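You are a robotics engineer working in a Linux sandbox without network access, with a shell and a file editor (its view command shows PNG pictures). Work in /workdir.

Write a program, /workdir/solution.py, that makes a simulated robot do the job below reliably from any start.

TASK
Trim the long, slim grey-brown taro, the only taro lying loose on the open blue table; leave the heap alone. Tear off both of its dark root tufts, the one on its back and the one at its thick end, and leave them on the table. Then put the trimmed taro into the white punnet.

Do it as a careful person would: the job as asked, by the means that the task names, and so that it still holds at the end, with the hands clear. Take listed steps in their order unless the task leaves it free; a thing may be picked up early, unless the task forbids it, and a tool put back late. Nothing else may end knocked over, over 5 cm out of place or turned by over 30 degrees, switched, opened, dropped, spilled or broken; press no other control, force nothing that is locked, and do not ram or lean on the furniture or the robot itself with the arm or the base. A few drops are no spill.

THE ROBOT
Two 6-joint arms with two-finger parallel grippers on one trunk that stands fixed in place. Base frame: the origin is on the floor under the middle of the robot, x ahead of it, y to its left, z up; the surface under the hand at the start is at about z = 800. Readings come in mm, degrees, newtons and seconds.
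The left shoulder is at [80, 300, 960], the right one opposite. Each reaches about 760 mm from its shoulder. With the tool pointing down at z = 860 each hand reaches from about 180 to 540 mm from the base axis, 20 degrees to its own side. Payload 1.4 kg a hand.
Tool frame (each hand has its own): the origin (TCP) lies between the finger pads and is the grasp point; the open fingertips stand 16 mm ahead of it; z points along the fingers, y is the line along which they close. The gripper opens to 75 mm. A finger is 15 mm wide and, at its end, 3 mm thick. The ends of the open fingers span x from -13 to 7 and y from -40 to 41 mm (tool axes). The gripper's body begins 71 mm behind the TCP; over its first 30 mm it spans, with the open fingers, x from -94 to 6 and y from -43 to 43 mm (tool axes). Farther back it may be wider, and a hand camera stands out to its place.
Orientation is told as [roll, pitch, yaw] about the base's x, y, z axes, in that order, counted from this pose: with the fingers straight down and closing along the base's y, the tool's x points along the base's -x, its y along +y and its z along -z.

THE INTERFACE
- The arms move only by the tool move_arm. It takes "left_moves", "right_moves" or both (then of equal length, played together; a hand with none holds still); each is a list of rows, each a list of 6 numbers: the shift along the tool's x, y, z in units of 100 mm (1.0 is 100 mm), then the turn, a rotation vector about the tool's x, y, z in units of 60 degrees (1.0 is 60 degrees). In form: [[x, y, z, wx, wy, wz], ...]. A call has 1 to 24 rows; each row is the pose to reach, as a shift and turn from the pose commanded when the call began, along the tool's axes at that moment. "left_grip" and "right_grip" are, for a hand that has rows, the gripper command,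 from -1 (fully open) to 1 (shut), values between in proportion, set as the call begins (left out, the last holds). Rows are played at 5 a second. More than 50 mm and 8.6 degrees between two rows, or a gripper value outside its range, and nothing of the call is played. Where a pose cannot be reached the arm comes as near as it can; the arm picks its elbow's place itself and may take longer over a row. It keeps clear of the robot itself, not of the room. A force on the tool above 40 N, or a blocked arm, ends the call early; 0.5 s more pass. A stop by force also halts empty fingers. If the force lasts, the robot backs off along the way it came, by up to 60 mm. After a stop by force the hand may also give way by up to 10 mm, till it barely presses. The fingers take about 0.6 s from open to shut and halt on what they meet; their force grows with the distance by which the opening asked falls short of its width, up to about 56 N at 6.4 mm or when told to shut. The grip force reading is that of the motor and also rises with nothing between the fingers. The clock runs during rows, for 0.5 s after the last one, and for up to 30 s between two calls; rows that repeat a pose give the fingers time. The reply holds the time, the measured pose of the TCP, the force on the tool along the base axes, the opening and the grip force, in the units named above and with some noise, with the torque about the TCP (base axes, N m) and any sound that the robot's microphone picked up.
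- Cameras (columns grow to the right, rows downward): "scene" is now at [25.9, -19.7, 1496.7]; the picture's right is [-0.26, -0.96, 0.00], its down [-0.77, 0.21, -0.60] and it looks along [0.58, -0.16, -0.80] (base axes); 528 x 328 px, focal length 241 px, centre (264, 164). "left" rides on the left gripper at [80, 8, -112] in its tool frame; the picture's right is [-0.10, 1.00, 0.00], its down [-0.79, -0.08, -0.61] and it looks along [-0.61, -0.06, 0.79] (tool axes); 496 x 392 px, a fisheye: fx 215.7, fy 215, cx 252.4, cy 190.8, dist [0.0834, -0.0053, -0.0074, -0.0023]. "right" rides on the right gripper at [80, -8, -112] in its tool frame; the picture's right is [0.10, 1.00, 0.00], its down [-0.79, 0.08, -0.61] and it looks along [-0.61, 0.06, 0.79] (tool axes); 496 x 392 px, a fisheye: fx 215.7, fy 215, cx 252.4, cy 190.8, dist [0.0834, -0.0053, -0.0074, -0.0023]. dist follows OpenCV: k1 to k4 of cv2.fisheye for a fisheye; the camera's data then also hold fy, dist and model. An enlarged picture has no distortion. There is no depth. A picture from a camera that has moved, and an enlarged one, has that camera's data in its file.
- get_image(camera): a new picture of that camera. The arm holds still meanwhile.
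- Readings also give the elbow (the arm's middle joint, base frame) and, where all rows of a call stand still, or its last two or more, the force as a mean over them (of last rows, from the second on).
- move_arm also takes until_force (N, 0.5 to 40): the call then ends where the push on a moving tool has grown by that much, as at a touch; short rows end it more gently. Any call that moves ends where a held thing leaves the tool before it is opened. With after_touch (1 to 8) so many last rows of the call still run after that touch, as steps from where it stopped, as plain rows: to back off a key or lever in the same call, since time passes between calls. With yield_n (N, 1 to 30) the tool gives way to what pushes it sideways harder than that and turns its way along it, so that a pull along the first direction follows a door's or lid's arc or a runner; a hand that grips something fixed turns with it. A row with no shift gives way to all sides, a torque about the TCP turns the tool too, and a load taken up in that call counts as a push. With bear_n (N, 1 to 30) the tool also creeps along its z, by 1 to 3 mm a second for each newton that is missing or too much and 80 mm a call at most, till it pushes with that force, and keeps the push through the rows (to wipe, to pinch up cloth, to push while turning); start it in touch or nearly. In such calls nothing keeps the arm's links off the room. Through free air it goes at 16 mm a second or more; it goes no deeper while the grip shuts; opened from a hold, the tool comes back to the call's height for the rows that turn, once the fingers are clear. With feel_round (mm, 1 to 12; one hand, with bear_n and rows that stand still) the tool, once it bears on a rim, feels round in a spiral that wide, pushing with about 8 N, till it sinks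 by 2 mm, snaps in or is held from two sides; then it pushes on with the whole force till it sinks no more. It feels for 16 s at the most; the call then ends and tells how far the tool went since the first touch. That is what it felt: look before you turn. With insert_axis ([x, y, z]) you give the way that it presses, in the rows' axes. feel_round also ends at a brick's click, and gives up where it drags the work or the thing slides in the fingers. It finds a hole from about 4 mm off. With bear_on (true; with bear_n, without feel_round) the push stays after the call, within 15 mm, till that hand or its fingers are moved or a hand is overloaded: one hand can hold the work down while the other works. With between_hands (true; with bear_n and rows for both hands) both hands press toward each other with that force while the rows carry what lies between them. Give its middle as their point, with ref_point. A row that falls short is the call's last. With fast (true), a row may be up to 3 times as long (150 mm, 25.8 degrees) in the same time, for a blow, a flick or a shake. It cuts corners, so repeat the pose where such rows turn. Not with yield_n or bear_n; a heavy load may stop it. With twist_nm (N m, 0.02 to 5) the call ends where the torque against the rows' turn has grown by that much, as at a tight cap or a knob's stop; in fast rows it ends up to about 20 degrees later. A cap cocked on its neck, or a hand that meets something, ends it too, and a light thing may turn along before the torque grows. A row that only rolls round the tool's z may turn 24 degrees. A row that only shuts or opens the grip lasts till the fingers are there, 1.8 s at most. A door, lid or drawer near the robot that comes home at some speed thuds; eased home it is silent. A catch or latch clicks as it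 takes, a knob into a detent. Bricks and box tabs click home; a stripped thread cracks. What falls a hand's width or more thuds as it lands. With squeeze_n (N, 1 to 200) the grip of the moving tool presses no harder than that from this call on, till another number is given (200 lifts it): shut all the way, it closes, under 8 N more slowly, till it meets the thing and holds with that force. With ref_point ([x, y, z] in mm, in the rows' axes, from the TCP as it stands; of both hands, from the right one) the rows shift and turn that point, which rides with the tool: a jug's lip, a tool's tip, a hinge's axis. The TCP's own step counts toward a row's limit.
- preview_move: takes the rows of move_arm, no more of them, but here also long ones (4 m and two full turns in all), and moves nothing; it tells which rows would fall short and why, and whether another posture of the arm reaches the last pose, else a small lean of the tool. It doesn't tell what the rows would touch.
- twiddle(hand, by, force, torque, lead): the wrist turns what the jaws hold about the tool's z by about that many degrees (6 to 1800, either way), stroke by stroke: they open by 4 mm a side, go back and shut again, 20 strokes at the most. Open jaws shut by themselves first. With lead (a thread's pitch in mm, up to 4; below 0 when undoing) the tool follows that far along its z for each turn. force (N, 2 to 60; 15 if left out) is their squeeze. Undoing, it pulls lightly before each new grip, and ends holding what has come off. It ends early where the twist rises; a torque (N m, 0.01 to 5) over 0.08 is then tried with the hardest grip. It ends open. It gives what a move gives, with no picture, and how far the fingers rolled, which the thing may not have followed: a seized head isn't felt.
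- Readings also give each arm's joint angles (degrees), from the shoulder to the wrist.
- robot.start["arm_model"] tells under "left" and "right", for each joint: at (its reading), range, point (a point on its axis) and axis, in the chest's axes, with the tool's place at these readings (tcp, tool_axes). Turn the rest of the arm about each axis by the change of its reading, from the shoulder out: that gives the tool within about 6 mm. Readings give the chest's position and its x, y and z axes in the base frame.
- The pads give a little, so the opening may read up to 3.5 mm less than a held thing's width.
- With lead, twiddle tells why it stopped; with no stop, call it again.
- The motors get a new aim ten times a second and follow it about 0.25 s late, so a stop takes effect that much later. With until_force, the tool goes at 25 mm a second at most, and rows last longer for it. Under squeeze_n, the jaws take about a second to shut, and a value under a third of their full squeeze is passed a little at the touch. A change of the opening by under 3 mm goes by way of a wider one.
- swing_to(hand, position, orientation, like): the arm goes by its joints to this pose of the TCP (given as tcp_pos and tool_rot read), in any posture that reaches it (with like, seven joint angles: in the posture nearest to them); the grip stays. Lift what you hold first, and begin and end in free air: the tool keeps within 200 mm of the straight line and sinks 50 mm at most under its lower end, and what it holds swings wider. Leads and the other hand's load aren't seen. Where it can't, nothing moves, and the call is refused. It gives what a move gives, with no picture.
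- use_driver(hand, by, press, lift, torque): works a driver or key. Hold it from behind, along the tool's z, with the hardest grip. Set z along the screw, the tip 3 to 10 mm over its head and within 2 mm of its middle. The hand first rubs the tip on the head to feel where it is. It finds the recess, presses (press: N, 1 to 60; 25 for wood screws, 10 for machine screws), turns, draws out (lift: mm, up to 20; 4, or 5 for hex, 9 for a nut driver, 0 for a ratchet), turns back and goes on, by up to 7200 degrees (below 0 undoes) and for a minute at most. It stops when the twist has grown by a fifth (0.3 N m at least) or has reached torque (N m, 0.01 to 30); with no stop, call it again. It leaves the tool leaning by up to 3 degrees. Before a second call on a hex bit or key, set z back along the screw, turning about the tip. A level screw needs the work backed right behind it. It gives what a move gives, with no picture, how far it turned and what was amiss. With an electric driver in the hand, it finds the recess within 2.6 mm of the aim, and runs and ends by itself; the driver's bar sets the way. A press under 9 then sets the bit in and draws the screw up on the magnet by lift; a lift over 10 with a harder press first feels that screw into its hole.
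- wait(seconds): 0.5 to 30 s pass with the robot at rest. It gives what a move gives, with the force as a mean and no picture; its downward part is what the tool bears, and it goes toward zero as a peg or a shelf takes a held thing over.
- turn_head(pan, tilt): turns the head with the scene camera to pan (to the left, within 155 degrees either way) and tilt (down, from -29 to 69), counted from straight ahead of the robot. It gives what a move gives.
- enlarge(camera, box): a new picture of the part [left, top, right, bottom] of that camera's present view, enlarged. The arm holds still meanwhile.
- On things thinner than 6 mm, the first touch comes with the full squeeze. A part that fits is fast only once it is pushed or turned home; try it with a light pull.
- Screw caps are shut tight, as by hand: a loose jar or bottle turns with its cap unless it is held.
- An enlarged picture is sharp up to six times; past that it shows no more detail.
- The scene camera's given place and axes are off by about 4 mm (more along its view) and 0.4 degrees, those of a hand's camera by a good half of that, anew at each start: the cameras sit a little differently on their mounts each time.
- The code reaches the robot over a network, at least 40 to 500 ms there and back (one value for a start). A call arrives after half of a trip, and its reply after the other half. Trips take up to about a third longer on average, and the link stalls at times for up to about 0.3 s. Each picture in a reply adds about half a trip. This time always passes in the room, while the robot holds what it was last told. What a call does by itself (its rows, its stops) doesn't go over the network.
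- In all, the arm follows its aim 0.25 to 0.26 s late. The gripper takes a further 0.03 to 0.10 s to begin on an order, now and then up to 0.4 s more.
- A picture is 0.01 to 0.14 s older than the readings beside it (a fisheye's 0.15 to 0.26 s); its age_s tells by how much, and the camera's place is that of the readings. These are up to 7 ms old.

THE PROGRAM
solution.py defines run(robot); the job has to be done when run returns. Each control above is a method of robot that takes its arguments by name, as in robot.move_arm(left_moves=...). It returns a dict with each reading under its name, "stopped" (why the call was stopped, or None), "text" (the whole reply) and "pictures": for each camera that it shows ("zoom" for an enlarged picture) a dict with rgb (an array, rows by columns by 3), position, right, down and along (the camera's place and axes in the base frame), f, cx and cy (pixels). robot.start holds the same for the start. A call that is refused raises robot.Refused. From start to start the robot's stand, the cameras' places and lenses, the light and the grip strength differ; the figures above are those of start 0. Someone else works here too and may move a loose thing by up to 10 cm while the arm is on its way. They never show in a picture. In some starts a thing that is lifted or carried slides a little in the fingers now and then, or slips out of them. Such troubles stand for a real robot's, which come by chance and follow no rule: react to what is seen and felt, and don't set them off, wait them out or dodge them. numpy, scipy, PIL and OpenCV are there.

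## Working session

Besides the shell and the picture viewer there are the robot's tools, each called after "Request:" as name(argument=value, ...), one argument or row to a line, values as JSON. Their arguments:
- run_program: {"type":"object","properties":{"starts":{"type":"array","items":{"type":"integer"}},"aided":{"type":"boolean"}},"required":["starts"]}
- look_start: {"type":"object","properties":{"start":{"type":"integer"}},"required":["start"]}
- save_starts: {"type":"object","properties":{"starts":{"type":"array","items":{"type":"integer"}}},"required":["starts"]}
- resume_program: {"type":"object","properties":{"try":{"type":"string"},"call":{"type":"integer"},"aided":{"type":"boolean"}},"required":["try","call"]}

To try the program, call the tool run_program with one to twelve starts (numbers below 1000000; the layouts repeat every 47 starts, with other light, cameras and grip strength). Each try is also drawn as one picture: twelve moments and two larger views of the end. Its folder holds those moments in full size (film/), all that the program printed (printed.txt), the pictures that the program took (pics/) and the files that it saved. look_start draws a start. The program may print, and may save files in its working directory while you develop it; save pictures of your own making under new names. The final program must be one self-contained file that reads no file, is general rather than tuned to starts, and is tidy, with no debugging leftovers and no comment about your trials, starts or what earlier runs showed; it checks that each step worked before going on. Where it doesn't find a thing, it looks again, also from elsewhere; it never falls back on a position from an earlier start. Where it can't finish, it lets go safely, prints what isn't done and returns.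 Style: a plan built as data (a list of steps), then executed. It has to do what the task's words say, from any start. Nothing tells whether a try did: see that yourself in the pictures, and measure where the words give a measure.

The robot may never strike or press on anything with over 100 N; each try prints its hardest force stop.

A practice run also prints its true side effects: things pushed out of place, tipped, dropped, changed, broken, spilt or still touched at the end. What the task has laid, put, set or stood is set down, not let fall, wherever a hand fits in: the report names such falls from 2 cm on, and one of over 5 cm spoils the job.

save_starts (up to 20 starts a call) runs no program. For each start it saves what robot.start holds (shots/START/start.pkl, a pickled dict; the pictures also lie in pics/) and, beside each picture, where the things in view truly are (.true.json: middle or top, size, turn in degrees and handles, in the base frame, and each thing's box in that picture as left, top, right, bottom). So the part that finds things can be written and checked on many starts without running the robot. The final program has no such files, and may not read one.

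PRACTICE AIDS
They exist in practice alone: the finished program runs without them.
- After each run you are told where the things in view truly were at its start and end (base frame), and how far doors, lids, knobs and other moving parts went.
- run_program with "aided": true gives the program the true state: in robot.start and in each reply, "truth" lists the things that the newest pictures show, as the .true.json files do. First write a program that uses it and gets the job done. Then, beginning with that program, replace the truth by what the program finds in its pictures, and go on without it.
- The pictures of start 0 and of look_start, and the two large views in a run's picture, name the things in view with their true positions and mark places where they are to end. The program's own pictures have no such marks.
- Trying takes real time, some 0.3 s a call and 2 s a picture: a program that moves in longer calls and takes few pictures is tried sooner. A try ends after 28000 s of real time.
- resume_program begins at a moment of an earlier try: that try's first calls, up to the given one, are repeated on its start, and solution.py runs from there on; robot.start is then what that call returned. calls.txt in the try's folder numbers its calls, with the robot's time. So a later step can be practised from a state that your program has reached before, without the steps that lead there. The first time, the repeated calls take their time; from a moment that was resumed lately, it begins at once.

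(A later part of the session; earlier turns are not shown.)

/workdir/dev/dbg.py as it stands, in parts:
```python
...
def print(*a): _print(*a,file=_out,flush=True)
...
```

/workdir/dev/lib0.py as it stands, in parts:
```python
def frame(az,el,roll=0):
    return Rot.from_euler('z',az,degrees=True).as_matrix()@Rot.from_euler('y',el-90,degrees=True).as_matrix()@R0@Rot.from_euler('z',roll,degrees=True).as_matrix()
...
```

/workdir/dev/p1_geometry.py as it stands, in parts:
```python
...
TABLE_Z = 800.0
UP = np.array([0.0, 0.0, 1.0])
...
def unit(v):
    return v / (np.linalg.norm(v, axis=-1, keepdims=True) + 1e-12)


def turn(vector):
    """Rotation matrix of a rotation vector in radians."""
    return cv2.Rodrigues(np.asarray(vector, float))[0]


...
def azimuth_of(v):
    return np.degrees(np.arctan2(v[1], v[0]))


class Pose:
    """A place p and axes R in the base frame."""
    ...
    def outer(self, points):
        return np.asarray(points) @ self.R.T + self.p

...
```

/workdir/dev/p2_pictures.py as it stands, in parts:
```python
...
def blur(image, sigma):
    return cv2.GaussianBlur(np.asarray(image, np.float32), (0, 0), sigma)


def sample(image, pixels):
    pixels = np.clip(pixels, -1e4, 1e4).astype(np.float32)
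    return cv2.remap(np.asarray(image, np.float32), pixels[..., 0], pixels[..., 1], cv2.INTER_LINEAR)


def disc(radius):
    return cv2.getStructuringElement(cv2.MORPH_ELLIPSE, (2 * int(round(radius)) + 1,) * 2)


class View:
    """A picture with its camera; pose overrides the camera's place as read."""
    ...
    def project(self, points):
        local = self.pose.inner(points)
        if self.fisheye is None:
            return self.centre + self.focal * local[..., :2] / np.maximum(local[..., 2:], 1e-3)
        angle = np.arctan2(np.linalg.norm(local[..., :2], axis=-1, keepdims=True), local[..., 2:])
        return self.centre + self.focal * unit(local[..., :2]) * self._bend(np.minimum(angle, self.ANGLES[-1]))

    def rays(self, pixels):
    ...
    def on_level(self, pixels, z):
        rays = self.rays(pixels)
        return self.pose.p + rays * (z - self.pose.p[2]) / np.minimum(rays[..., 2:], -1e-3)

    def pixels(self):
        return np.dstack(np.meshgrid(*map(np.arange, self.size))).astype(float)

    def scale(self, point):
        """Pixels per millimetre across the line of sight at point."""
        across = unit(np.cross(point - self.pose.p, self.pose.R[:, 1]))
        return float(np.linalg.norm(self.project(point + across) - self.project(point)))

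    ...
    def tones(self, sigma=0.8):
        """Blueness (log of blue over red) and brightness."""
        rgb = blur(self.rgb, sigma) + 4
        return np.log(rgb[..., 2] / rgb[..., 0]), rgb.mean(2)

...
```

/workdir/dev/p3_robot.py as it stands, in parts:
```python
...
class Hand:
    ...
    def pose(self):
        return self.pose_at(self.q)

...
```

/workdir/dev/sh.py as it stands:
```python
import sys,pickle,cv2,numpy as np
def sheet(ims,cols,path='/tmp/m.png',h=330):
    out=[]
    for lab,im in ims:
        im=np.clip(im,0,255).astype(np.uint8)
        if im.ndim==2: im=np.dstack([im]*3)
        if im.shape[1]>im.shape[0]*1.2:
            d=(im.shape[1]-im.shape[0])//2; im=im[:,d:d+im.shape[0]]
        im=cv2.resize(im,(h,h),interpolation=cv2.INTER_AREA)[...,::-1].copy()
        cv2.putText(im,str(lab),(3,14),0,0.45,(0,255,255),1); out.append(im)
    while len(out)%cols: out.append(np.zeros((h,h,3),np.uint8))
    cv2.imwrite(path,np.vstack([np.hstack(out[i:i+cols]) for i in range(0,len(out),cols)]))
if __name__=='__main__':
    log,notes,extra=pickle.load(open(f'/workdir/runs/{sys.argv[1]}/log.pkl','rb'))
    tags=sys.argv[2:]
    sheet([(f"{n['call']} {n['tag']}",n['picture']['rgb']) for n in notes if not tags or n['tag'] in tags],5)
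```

View /tmp/m.png

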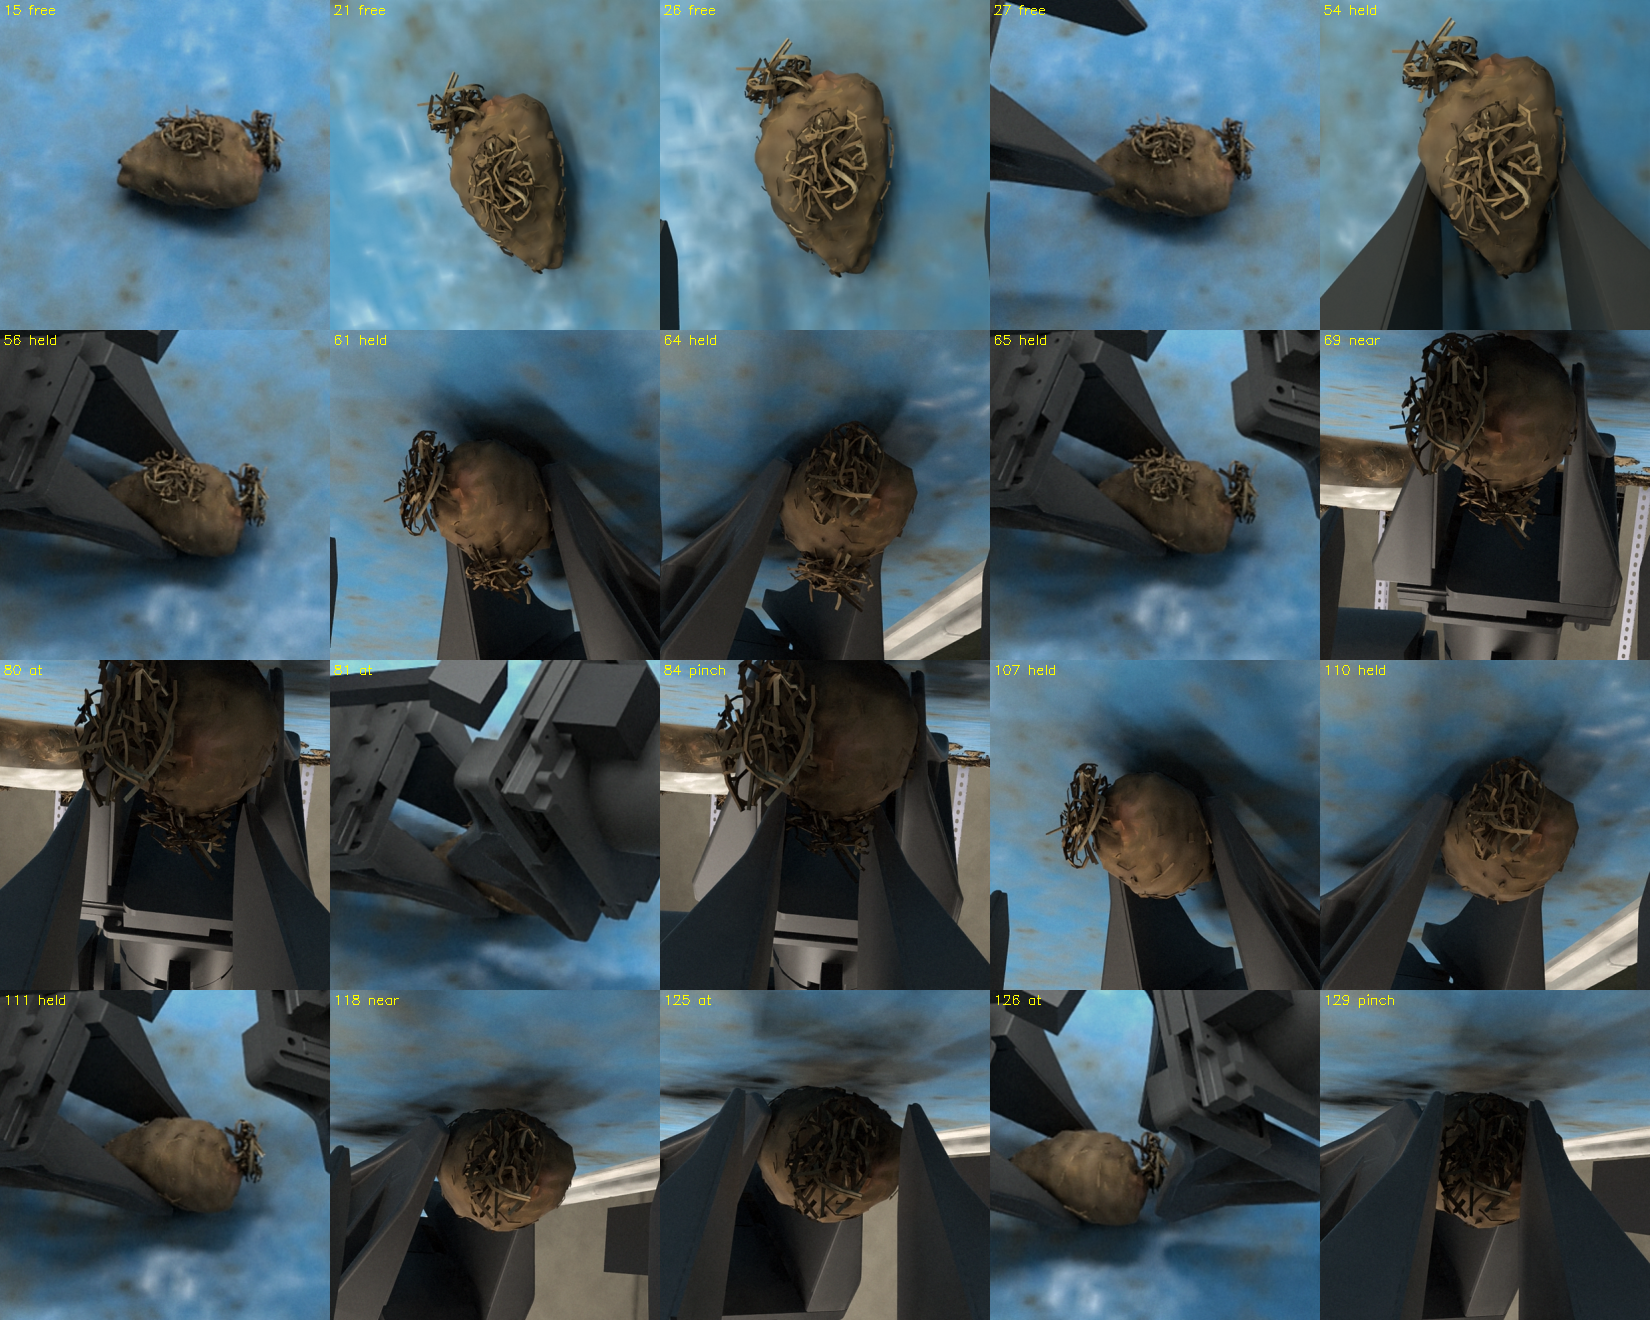

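```bash
cd /workdir/dev; cat > ds.py <<'E'
import pickle,glob,re,os
exec(open('/workdir/dev/p1_geometry.py').read()); exec(open('/workdir/dev/p2_pictures.py').read())
from sh import sheet
np.set_printoptions(precision=1,suppress=True,linewidth=200)
def load(run):
    d=f'/workdir/runs/{run}'
    log,notes,_=pickle.load(open(d+'/log.pkl','rb'))
    txt=open(d+('/out.txt' if os.path.exists(d+'/out.txt') else '/printed.txt')).read()
    m=re.search(r'off \[(.*?)\]',txt); off=np.array(m.group(1).split(),float) if m else np.zeros(3)
    last={}
    for n in notes:
        n['view']=View(n['picture'],Pose(*n['pose']))
        n['cam']='S' if n['pose'][0][2]>1400 else min('LR',key=lambda s:abs(np.linalg.norm(n['hands']['left' if s=='L' else 'right'][0]-n['pose'][0])-140))
        for key in ('stray','top root','side root','punnet'):
            for t in n['truth'] or []:
                if key in t['name']: last[key.split()[0]]=(np.array(t['centre'])+off,t['yaw'],t['tilt'])
        n['T']=dict(last)
    return notes
R23=['023_start%d'%s for s in (18,43,101,102,104,109)]
R18=[os.path.basename(d) for d in sorted(glob.glob('/workdir/runs/018_*'))]
E
cat > e1.py <<'E'
from ds import *
PX=2.5
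def patch(view,c,rad=50):
    s=unit(c-view.pose.p); a=unit(np.cross(view.pose.R[:,1],s)); b=np.cross(s,a)
    g=np.arange(-rad*PX,rad*PX)/PX
    P=c+g[None,:,None]*a+g[:,None,None]*b
    k=view.scale(c)/PX
    return sample(blur(view.rgb,max(0.3,0.4*k)),view.project(P))
def maps(rgb):
    rgb=rgb+6
    lum=np.log(rgb[...,:2].mean(2)); 
    blue=np.log(blur(rgb[...,2],0.8)/blur(rgb[...,0],0.8))
    lum=blur(lum,0.5)
    k=disc(3)
    thin=cv2.morphologyEx(lum,cv2.MORPH_CLOSE,k)-cv2.morphologyEx(lum,cv2.MORPH_OPEN,k)
    return blue,thin
ims=[]
for run in ['023_start18','023_start43','023_start104']:
    notes=load(run)
    for i in (0,3,5,6,7,8,16,17):
        n=notes[i]; rgb=patch(n['view'],n['T']['stray'][0]); blue,thin=maps(rgb)
        ims.append((run[-3:]+n['cam'],rgb,blue,thin))
out=[]
for r in range(3):
    S=ims[8*r:8*r+8]
    out+=[(s[0],s[1]) for s in S]
    out+=[('',np.dstack([(s[2]<-0.12)*100,blur(s[3],5)*400,(s[2]>0.15)*120])) for s in S]
sheet(out,8,h=220)
E
python3 e1.py
```

```text
(no output)
```

View /tmp/m.png

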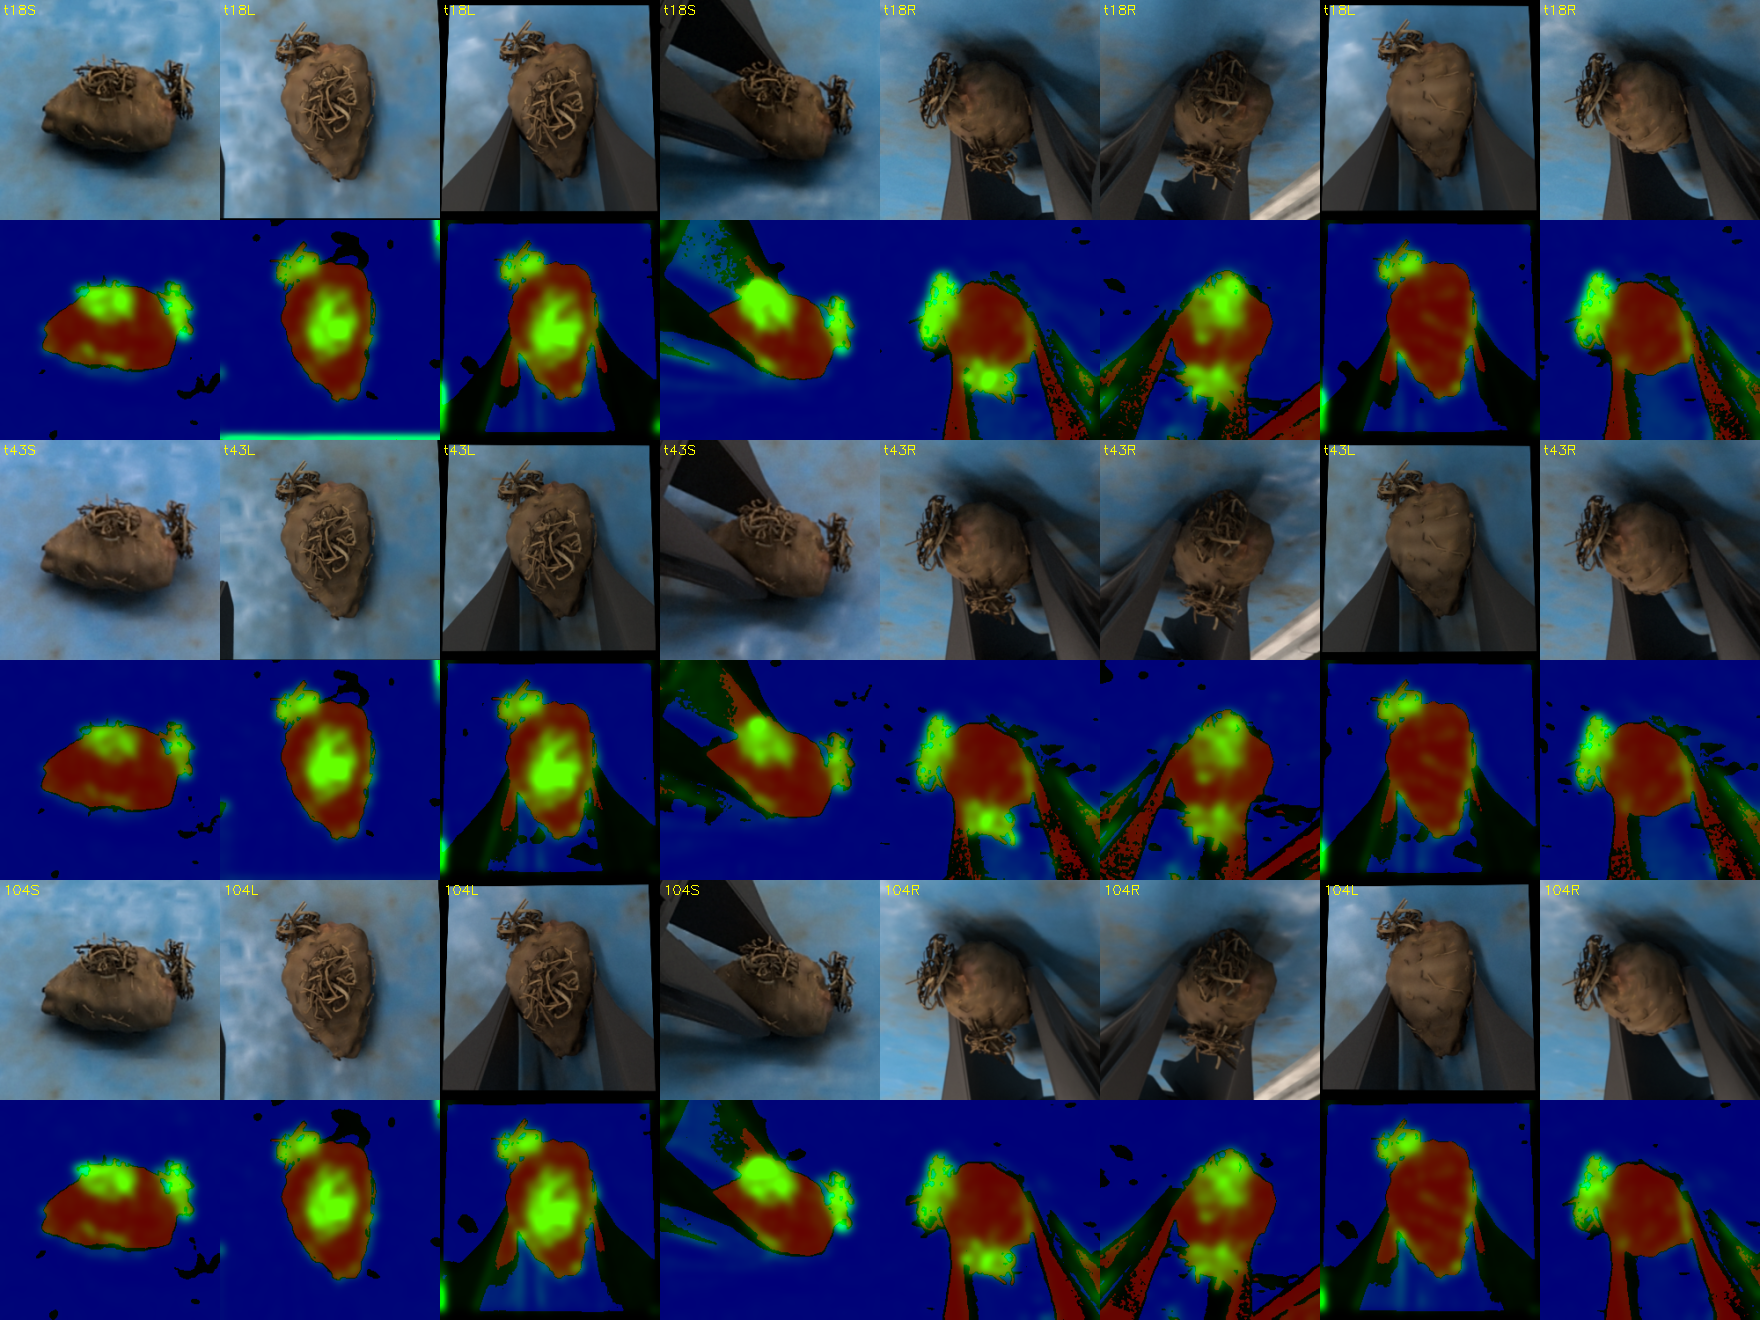

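```bash
cd /workdir/dev; cat > e2.py <<'E'
from ds import *
ims=[]
for run in ['023_start18','023_start43','023_start104']:
    notes=load(run)
    row=[]
    for i in (1,31,32):
        n=notes[i]; row.append(n['view'].rgb[...,::-1])
    ims.append(np.hstack(row))
cv2.imwrite('/tmp/m.png',np.vstack(ims))
E
python3 e2.py; ls ../runs/023_start104/pics | head -8
```

```text
000_left.json
000_left.png
000_right.json
000_right.png
000_scene.json
000_scene.png
002_scene.json
002_scene.png
```

View /tmp/m.png

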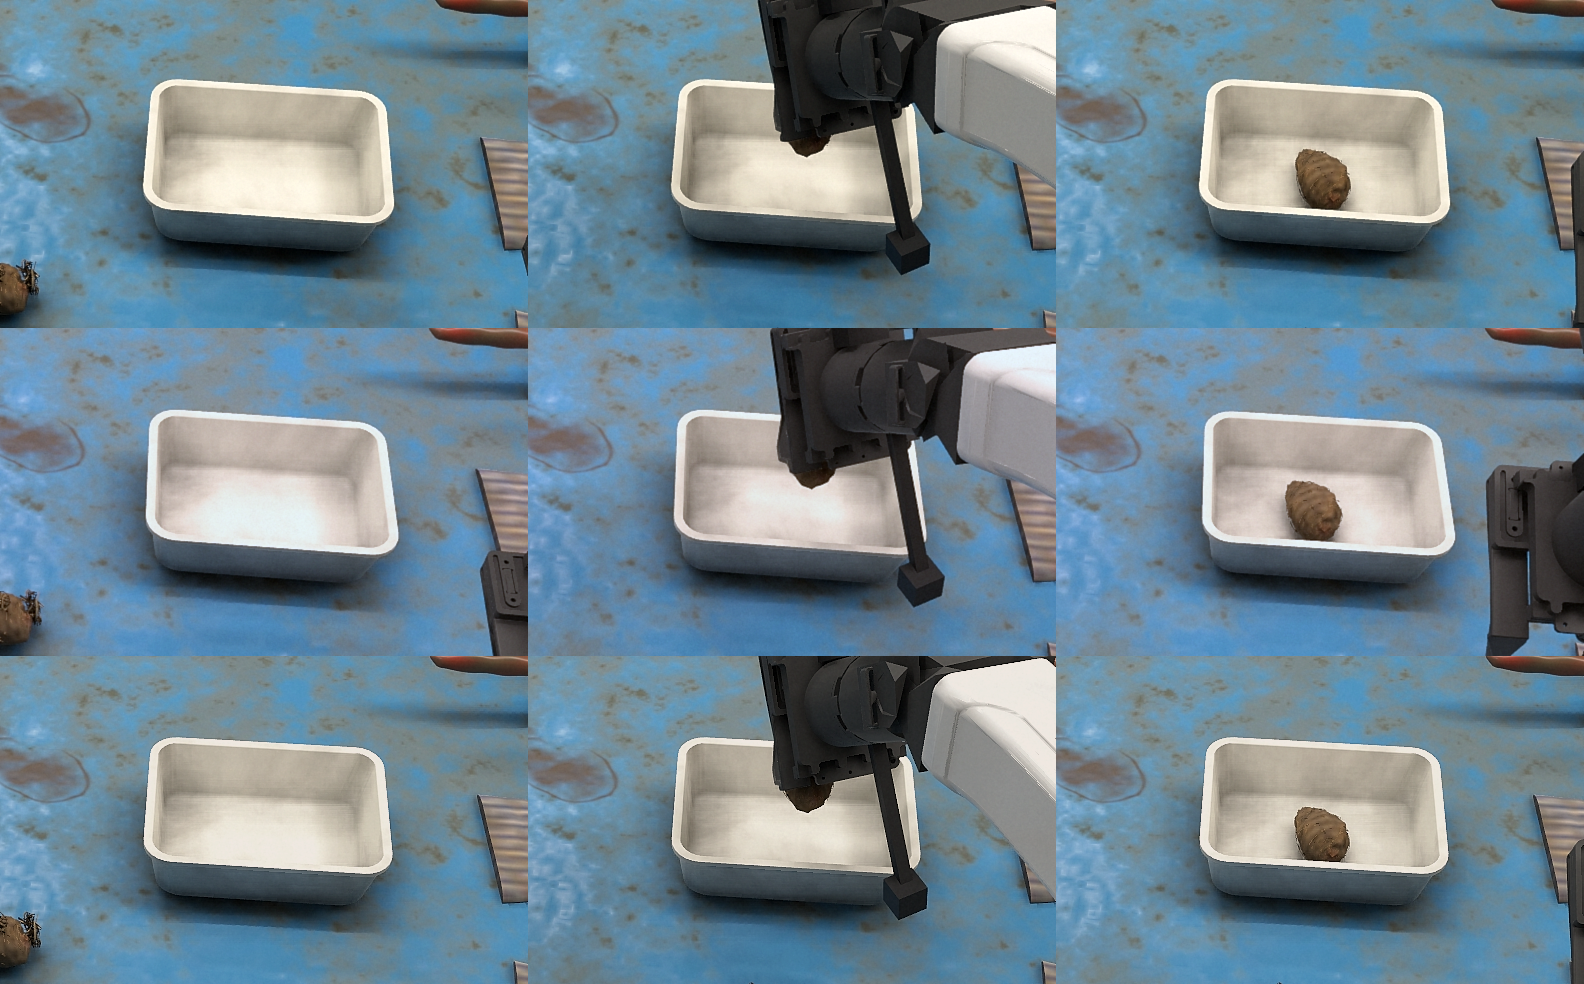

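```bash
cd /workdir/dev; cat > e3.py <<'E'
from ds import *
import json
from PIL import Image
ims=[]
for s in (18,43,104):
    d=f'/workdir/runs/023_start{s}/pics/002_scene'
    ims.append(cv2.resize(cv2.imread(d+'.png'),None,fx=1.5,fy=1.5))
ims.append(cv2.resize(cv2.imread('/workdir/runs/023_start102/pics/002_scene.png'),None,fx=1.5,fy=1.5))
cv2.imwrite('/tmp/m.png',np.vstack([np.hstack(ims[:2]),np.hstack(ims[2:])]))
print(open(d+'.json').read()[:400])
E
python3 e3.py
```

```text
{"position": [26.4, 6.3, 1494.5], "right": [0.0861, -0.9963, 0.0], "down": [-0.8165, -0.0706, -0.5729], "along": [0.5708, 0.0493, -0.8196], "f": 246.0, "cx": 264.0, "cy": 164.0, "age_s": 0.094}
```

View /tmp/m.png

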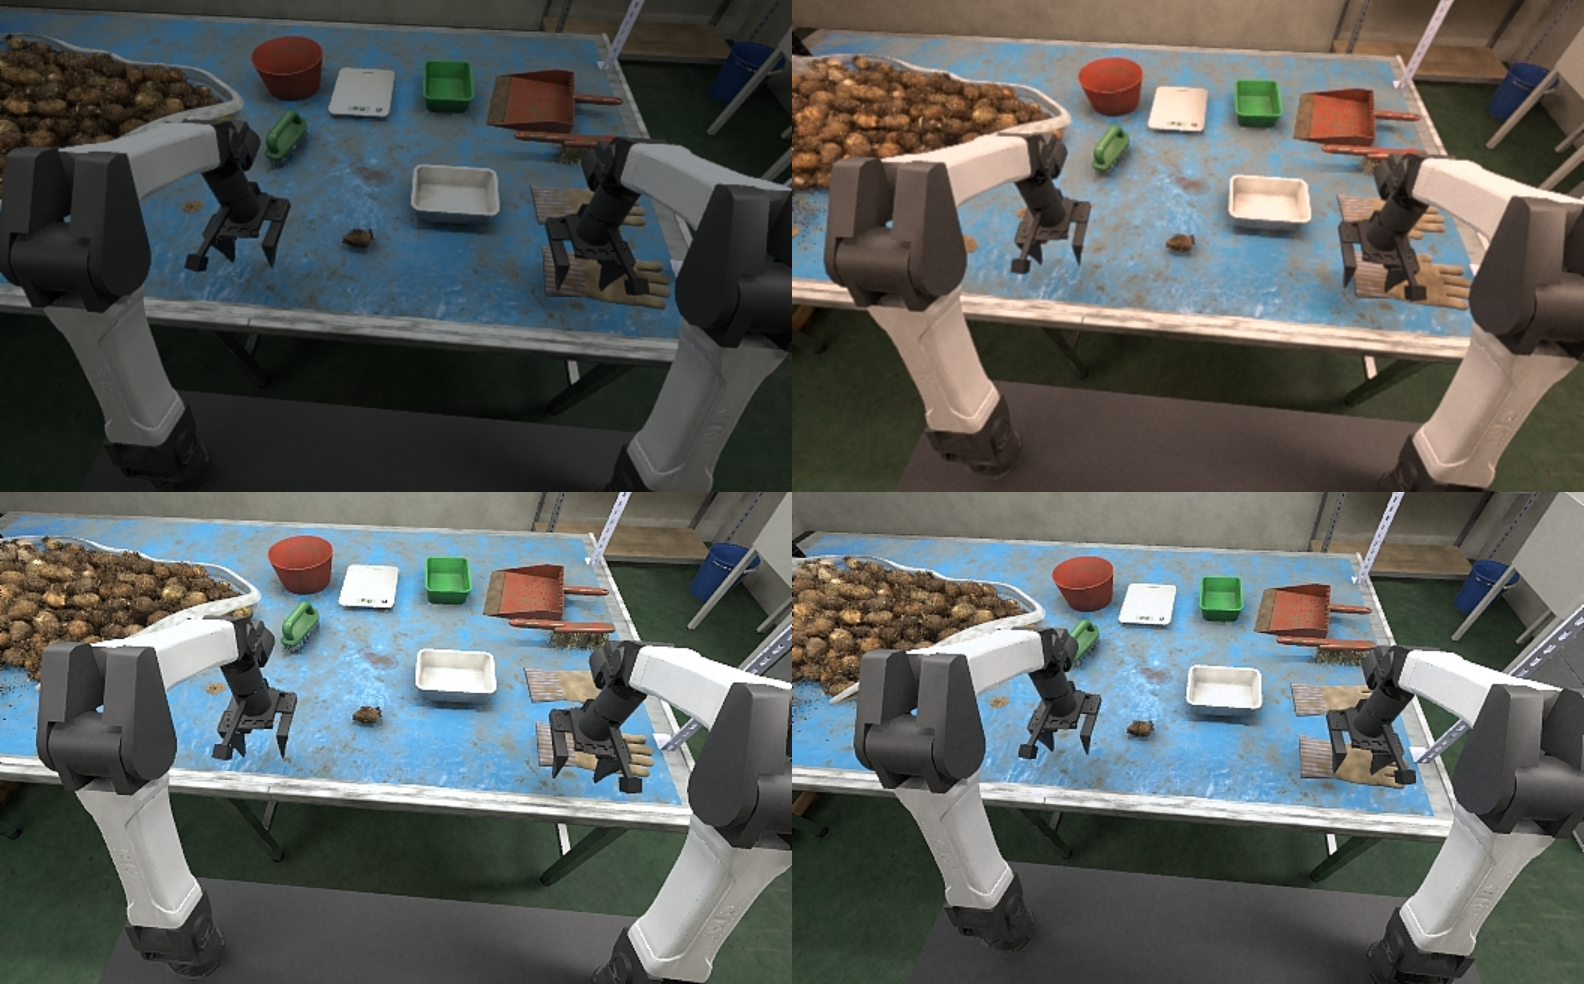

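```bash
cd /workdir/dev; cat > p4_things.py <<'E'
# ------------------------------------------------------------------ the things

def blobs(mask, smallest):
    """The connected parts of mask that have at least smallest pixels."""
    count, labels, stats, _ = cv2.connectedComponentsWithStats(mask.astype(np.uint8))
    return [labels == i for i in range(1, count) if stats[i, cv2.CC_STAT_AREA] >= smallest]


def morph(mask, operation, radius):
    return cv2.morphologyEx(mask.astype(np.uint8), operation, disc(radius)) > 0


def pixels_of(mask):
    return np.argwhere(mask)[:, ::-1].astype(np.float32)


class Patch(View):
    """The surroundings of a point at a fixed scale, with maps of brown and of root fibres."""

    SCALE, RADIUS, FIBROUS = 2.5, 60, 0.3

    def __init__(self, view, point):
        sight = point - view.pose.p
        right = unit(np.cross(view.pose.R[:, 1], sight))
        half = int(self.SCALE * self.RADIUS)
        super().__init__({"rgb": np.zeros((2 * half, 2 * half, 3)), "f": self.SCALE * np.linalg.norm(sight),
                          "cx": half, "cy": half, "right": right, "down": np.cross(unit(sight), right),
                          "along": unit(sight), "position": view.pose.p})
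        source = view.project(self.pose.p + 100 * self.rays(self.pixels()))
        self.rgb = sample(blur(view.rgb, max(0.3, 0.4 * view.scale(point) / self.SCALE)), source)
        self.shown = morph(sample(np.ones(view.rgb.shape[:2]), source) > 0.99, cv2.MORPH_ERODE, 5)
        blueness, _ = self.tones()
        self.brown = morph(blueness < -0.25, cv2.MORPH_OPEN, 1)
        shade = blur(np.log(self.rgb[..., :2].mean(2) + 6), 0.5)
        lines = cv2.morphologyEx(shade, cv2.MORPH_CLOSE, disc(3)) - cv2.morphologyEx(shade, cv2.MORPH_OPEN, disc(3))
        self.fibres = blur(np.minimum(lines, 0.8) * self.shown * morph(self.brown, cv2.MORPH_DILATE, 3), 5)

    def fibres_at(self, points):
        return sample(self.fibres, self.project(points).reshape(1, -1, 2))[0]


class Taro:
    """The tuber's body, lying level: its frame (x towards the thick end, z up), length and radius."""

    def __init__(self, centre, heading, length, radius):
        self.frame = Pose(centre, turn(np.radians(heading) * UP))
        self.centre, self.heading, self.length, self.radius = centre, heading, length, radius
        self.axis = self.frame.R[:, 0]
        self.halves = np.array([length / 2, radius, radius])

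    @classmethod
    def measure(cls, patch, height=None):
        """The tuber nearest to the patch's middle, or None; unless height is given it lies on the table."""
        parts = blobs(morph(patch.brown, cv2.MORPH_CLOSE, 3), 500 * patch.SCALE ** 2)
        if not parts:
            return None
        solid = min(parts, key=lambda part: np.linalg.norm(pixels_of(part).mean(0) - patch.centre))
        skin = blobs(morph(solid & (patch.fibres < patch.FIBROUS), cv2.MORPH_OPEN, 6), 40 * patch.SCALE ** 2)
        if not skin:
            return None
        outline = cv2.convexHull(pixels_of(np.any(skin, 0)))[:, 0]
        radius = 20.0
        for _ in range(4):
            z = height or TABLE_Z + radius
            flat = patch.on_level(outline, z)[:, :2]
            m = cv2.moments((flat - flat.mean(0)).astype(np.float32))
            centre = np.r_[flat.mean(0) + np.array([m["m10"], m["m01"]]) / m["m00"], z]
            sight = centre - patch.pose.p
            stretch = sight[:2] / sight[2] * radius / 2
            spread = np.array([[m["mu20"], m["mu11"]], [m["mu11"], m["mu02"]]]) / m["m00"] - np.outer(stretch, stretch)
            variances, axes = np.linalg.eigh(spread)
            across, along = 2 * np.sqrt(np.maximum(variances, 1))
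            radius = (radius + across) / 2
        x, y = axes[:, 1]
        skew = m["mu30"] * x ** 3 + 3 * m["mu21"] * x * x * y + 3 * m["mu12"] * x * y * y + m["mu03"] * y ** 3
        taro = cls(centre, azimuth_of(-np.sign(skew) * axes[:, 1]), 2 * along, radius)
        taro.skew = abs(skew) / m["m00"] / (along / 2) ** 3
        return taro
E
cat >> ds.py <<'E'
exec(open('/workdir/dev/p4_things.py').read())
E
cat > e4.py <<'E'
from ds import *
from collections import defaultdict
res=defaultdict(list)
for run in R23+R18:
    for i,n in enumerate(load(run)):
        if n['tag'] in('free','held','after','bare'):
            c,yaw,tilt=n['T']['stray']
            p=Patch(n['view'],c); t=Taro.measure(p)
            key=(run[:3],i,n['tag'],n['cam'])
            if t is None: res[key].append([np.nan]*7); continue
            F=turn(np.radians(yaw)*UP)
            res[key].append([*((t.centre-c)@F),(t.heading-yaw+180)%360-180,t.length,t.radius,t.skew*100])
for k,v in res.items():
    v=np.array(v); print(k,len(v),np.nanmedian(v,0),np.nanstd(v,0))
E
python3 e4.py
```

```text
('023', 0, 'free', 'S') 6 [ 2.  -0.4  0.5  6.6 61.5 17.5 16.8] [0.2 0.2 0.2 0.6 0.8 0.2 0.7]
('023', 2, 'free', 'L') 6 [ 2.3 -1.1  2.8 -0.6 60.9 19.8 19.3] [0.7 0.4 0.2 0.2 0.5 0.2 0.4]
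('023', 3, 'free', 'L') 6 [ 2.4 -0.5  2.7 -1.6 60.9 19.7 17.1] [0.2 0.2 0.1 0.6 0.5 0.1 0.3]
('023', 4, 'free', 'S') 6 [ 2.2 -0.7  0.7  6.7 60.  17.7 15.3] [0.8 0.2 0.2 1.7 1.  0.2 1.6]
('023', 5, 'held', 'L') 6 [  1.2  -0.4   2.9 162.2  60.5  20.5   5.7] [ 1.2  1.   1.5 79.8  0.5  0.4  3.2]
('023', 6, 'held', 'S') 6 [ 4.7  1.  -0.8 -9.7 54.9 16.7 23. ] [2.1 2.  0.5 7.9 4.1 1.  8.5]
('023', 7, 'held', 'R') 6 [  -2.3    3.8    0.6 -162.8   46.    18.     3.7] [ 1.7  1.3  1.2 73.   2.   0.4  4.6]
('023', 8, 'held', 'R') 6 [ -8.5  -9.2   0.6 145.   49.1  17.2  34. ] [ 4.8  2.3  1.1 44.9 14.6  1.7 28.1]
('023', 9, 'held', 'S') 6 [  4.6   0.3  -0.5 -10.   54.7  16.8  22.4] [ 3.2  3.1  0.6 10.   7.8  1.   4.3]
('023', 15, 'after', 'S') 6 [  3.    3.6  -1.6 152.9  57.2  18.3   3.6] [ 2.   1.9  0.7 85.   5.4  0.5  2.4]
('023', 16, 'after', 'L') 6 [ 2.2 -1.3  0.1 -6.1 60.2 20.1  7.8] [ 0.7  0.8  1.2 63.9  0.7  0.3  2.9]
('023', 17, 'held', 'R') 6 [ -5.5   6.   -0.9 178.1  49.3  18.9  29.5] [1.6 0.9 1.2 1.1 0.9 0.3 4.3]
('023', 18, 'held', 'R') 6 [-9.6 -9.3 -1.4 74.7 52.4 19.4  8.8] [ 3.5  2.4  1.7 80.3  4.1  1.2 13.8]
('023', 19, 'held', 'S') 6 [  2.7   4.   -1.1 150.6  58.6  18.5   4.2] [ 2.   1.9  1.2 84.7  5.6  0.4  3. ]
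('023', 25, 'after', 'S') 6 [  3.3   3.   -0.6 -13.9  55.8  18.1   4.3] [ 1.6  1.4  1.8 82.   3.6  0.5  2.6]
('023', 26, 'after', 'L') 6 [ 1.7 -1.2  1.5 -5.8 59.8 20.2  8. ] [ 1.   0.9  2.  81.1  0.9  0.2  3.6]
('023', 27, 'bare', 'L') 6 [ 1.5 -2.2  2.5 -0.7 60.1 19.5 12.7] [0.7 0.6 0.3 1.6 0.7 0.1 2.6]
('023', 28, 'bare', 'R') 6 [   2.7    0.1    2.2 -172.8   52.5   19.2   14.9] [1.4 0.4 0.6 2.4 3.6 0.2 7.2]
('023', 29, 'bare', 'R') 6 [ -9.3  -3.9   1.9 136.5  45.5  18.8  38.4] [ 2.   0.7  0.2 59.6  2.4  0.9 20.6]
('023', 30, 'bare', 'S') 6 [-10.1  -4.   -3.8 156.3  44.2  13.5  27.1] [0.8 0.7 2.  3.5 3.2 2.1 8.7]
('018', 0, 'free', 'S') 12 [ 2.1 -0.4  0.6  6.8 61.  17.6 16.5] [0.2 0.2 0.2 0.5 0.7 0.2 0.6]
('018', 2, 'free', 'L') 12 [ 4.8  2.5 -0.7  1.2 69.3 16.4 16.1] [1.2 1.  0.3 0.4 0.8 0.3 1.9]
('018', 3, 'free', 'L') 12 [ 18.9  -0.8   2.7 100.3  43.2  12.   50.4] [ 3.2  0.8  0.2  5.   0.7  2.5 15.6]
('018', 4, 'free', 'S') 12 [ 2.1 -0.7  0.6  7.2 61.1 17.6 17. ] [0.3 0.2 0.1 0.8 0.7 0.1 0.6]
('018', 5, 'held', 'L') 12 [-217117.6   11548.6     347.5      85.8   45194.4     183.7       6.2] [88298.8 11902.2   133.7    67.8 21137.5    67.      7.6]
('018', 6, 'held', 'S') 12 [ 12.6  -0.9  -0.6 -86.5  34.8  16.6  22.1] [ 1.7  2.2  0.8 53.9  7.   0.3  9.8]
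('018', 7, 'held', 'R') 12 [  -1.9    3.5    0.5 -165.5   44.    17.9    5.5] [ 0.9  1.1  0.8 92.6  0.9  0.3  3. ]
('018', 8, 'held', 'R') 12 [ -5.6  -9.    0.3 141.7  47.6  17.   26.3] [2.8 1.3 0.9 9.  1.4 0.9 9.5]
('018', 9, 'held', 'S') 12 [ 12.7  -1.2  -1.  -96.7  35.2  16.5  12.3] [ 1.   0.6  0.9 64.2  0.8  0.3  8.8]
('018', 15, 'after', 'S') 12 [  9.2   2.3  -1.2 -41.   47.1  16.4  11.2] [1.1 1.  0.8 3.3 2.2 0.2 2.3]
('018', 16, 'after', 'L') 12 [-200009.6   14097.6     323.4      83.2   37267.3     171.4       4.8] [71203.8  6506.3   103.     77.9 20279.8    51.4     6.5]
('018', 17, 'held', 'R') 12 [ -1.8   4.    0.9 173.1  47.4  18.7  27.5] [ 1.2  0.9  0.8 97.3  1.   0.3  8.6]
('018', 18, 'held', 'R') 12 [ -6.6  -8.7   0.7 147.4  47.8  17.1  27.2] [2.2 1.2 1.  6.8 1.4 0.8 8. ]
('018', 19, 'held', 'S') 12 [  9.1   2.   -0.9 -40.7  47.1  16.5  10. ] [1.  0.7 1.  3.2 1.4 0.2 3.1]
('018', 25, 'after', 'S') 12 [  8.5   2.9  -1.4 -40.5  47.3  16.4   9.5] [1.2 1.4 1.2 4.5 3.6 0.1 3.1]
('018', 26, 'after', 'L') 12 [-209377.4   17775.4     338.4      84.1   43406.8     179.        4.5] [45690.8  8317.2    66.4    85.7 14778.5    33.5    14.6]
('018', 27, 'bare', 'R') 12 [   3.    -0.2    2.3 -171.9   52.    19.3   16.9] [1.2 0.4 0.2 1.9 0.7 0.2 2.9]
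('018', 28, 'bare', 'R') 12 [ -1.8  -2.9   2.3 163.6  48.3  19.3  30.7] [0.9 0.7 0.2 2.4 0.8 0.2 4.6]
('018', 29, 'bare', 'S') 12 [-13.2  -4.5  -5.8 154.4  39.7  10.8  27.6] [1.2 0.5 0.9 2.6 1.9 1.  4.8]
```

```bash
cd /workdir/dev; cat > e5.py <<'E'
from ds import *
out=[]
for run in ['023_start18','023_start43','023_start104']:
    notes=load(run)
    S=[]
    for i in (5,16,6,15,27,28,29,30):
        n=notes[i]; p=Patch(n['view'],n['T']['stray'][0]); b,_=p.tones()
        S.append((n['cam']+str(i),p.rgb,np.dstack([(b<-0.45)*120+(b<-0.35)*120,(b<-0.25)*100+(p.fibres>0.3)*150,(b<-0.15)*120])))
    out+=[s[:2] for s in S]+[('',s[2]) for s in S]
sheet(out,8,h=200)
E
python3 e5.py
```

```text
(no output)
```

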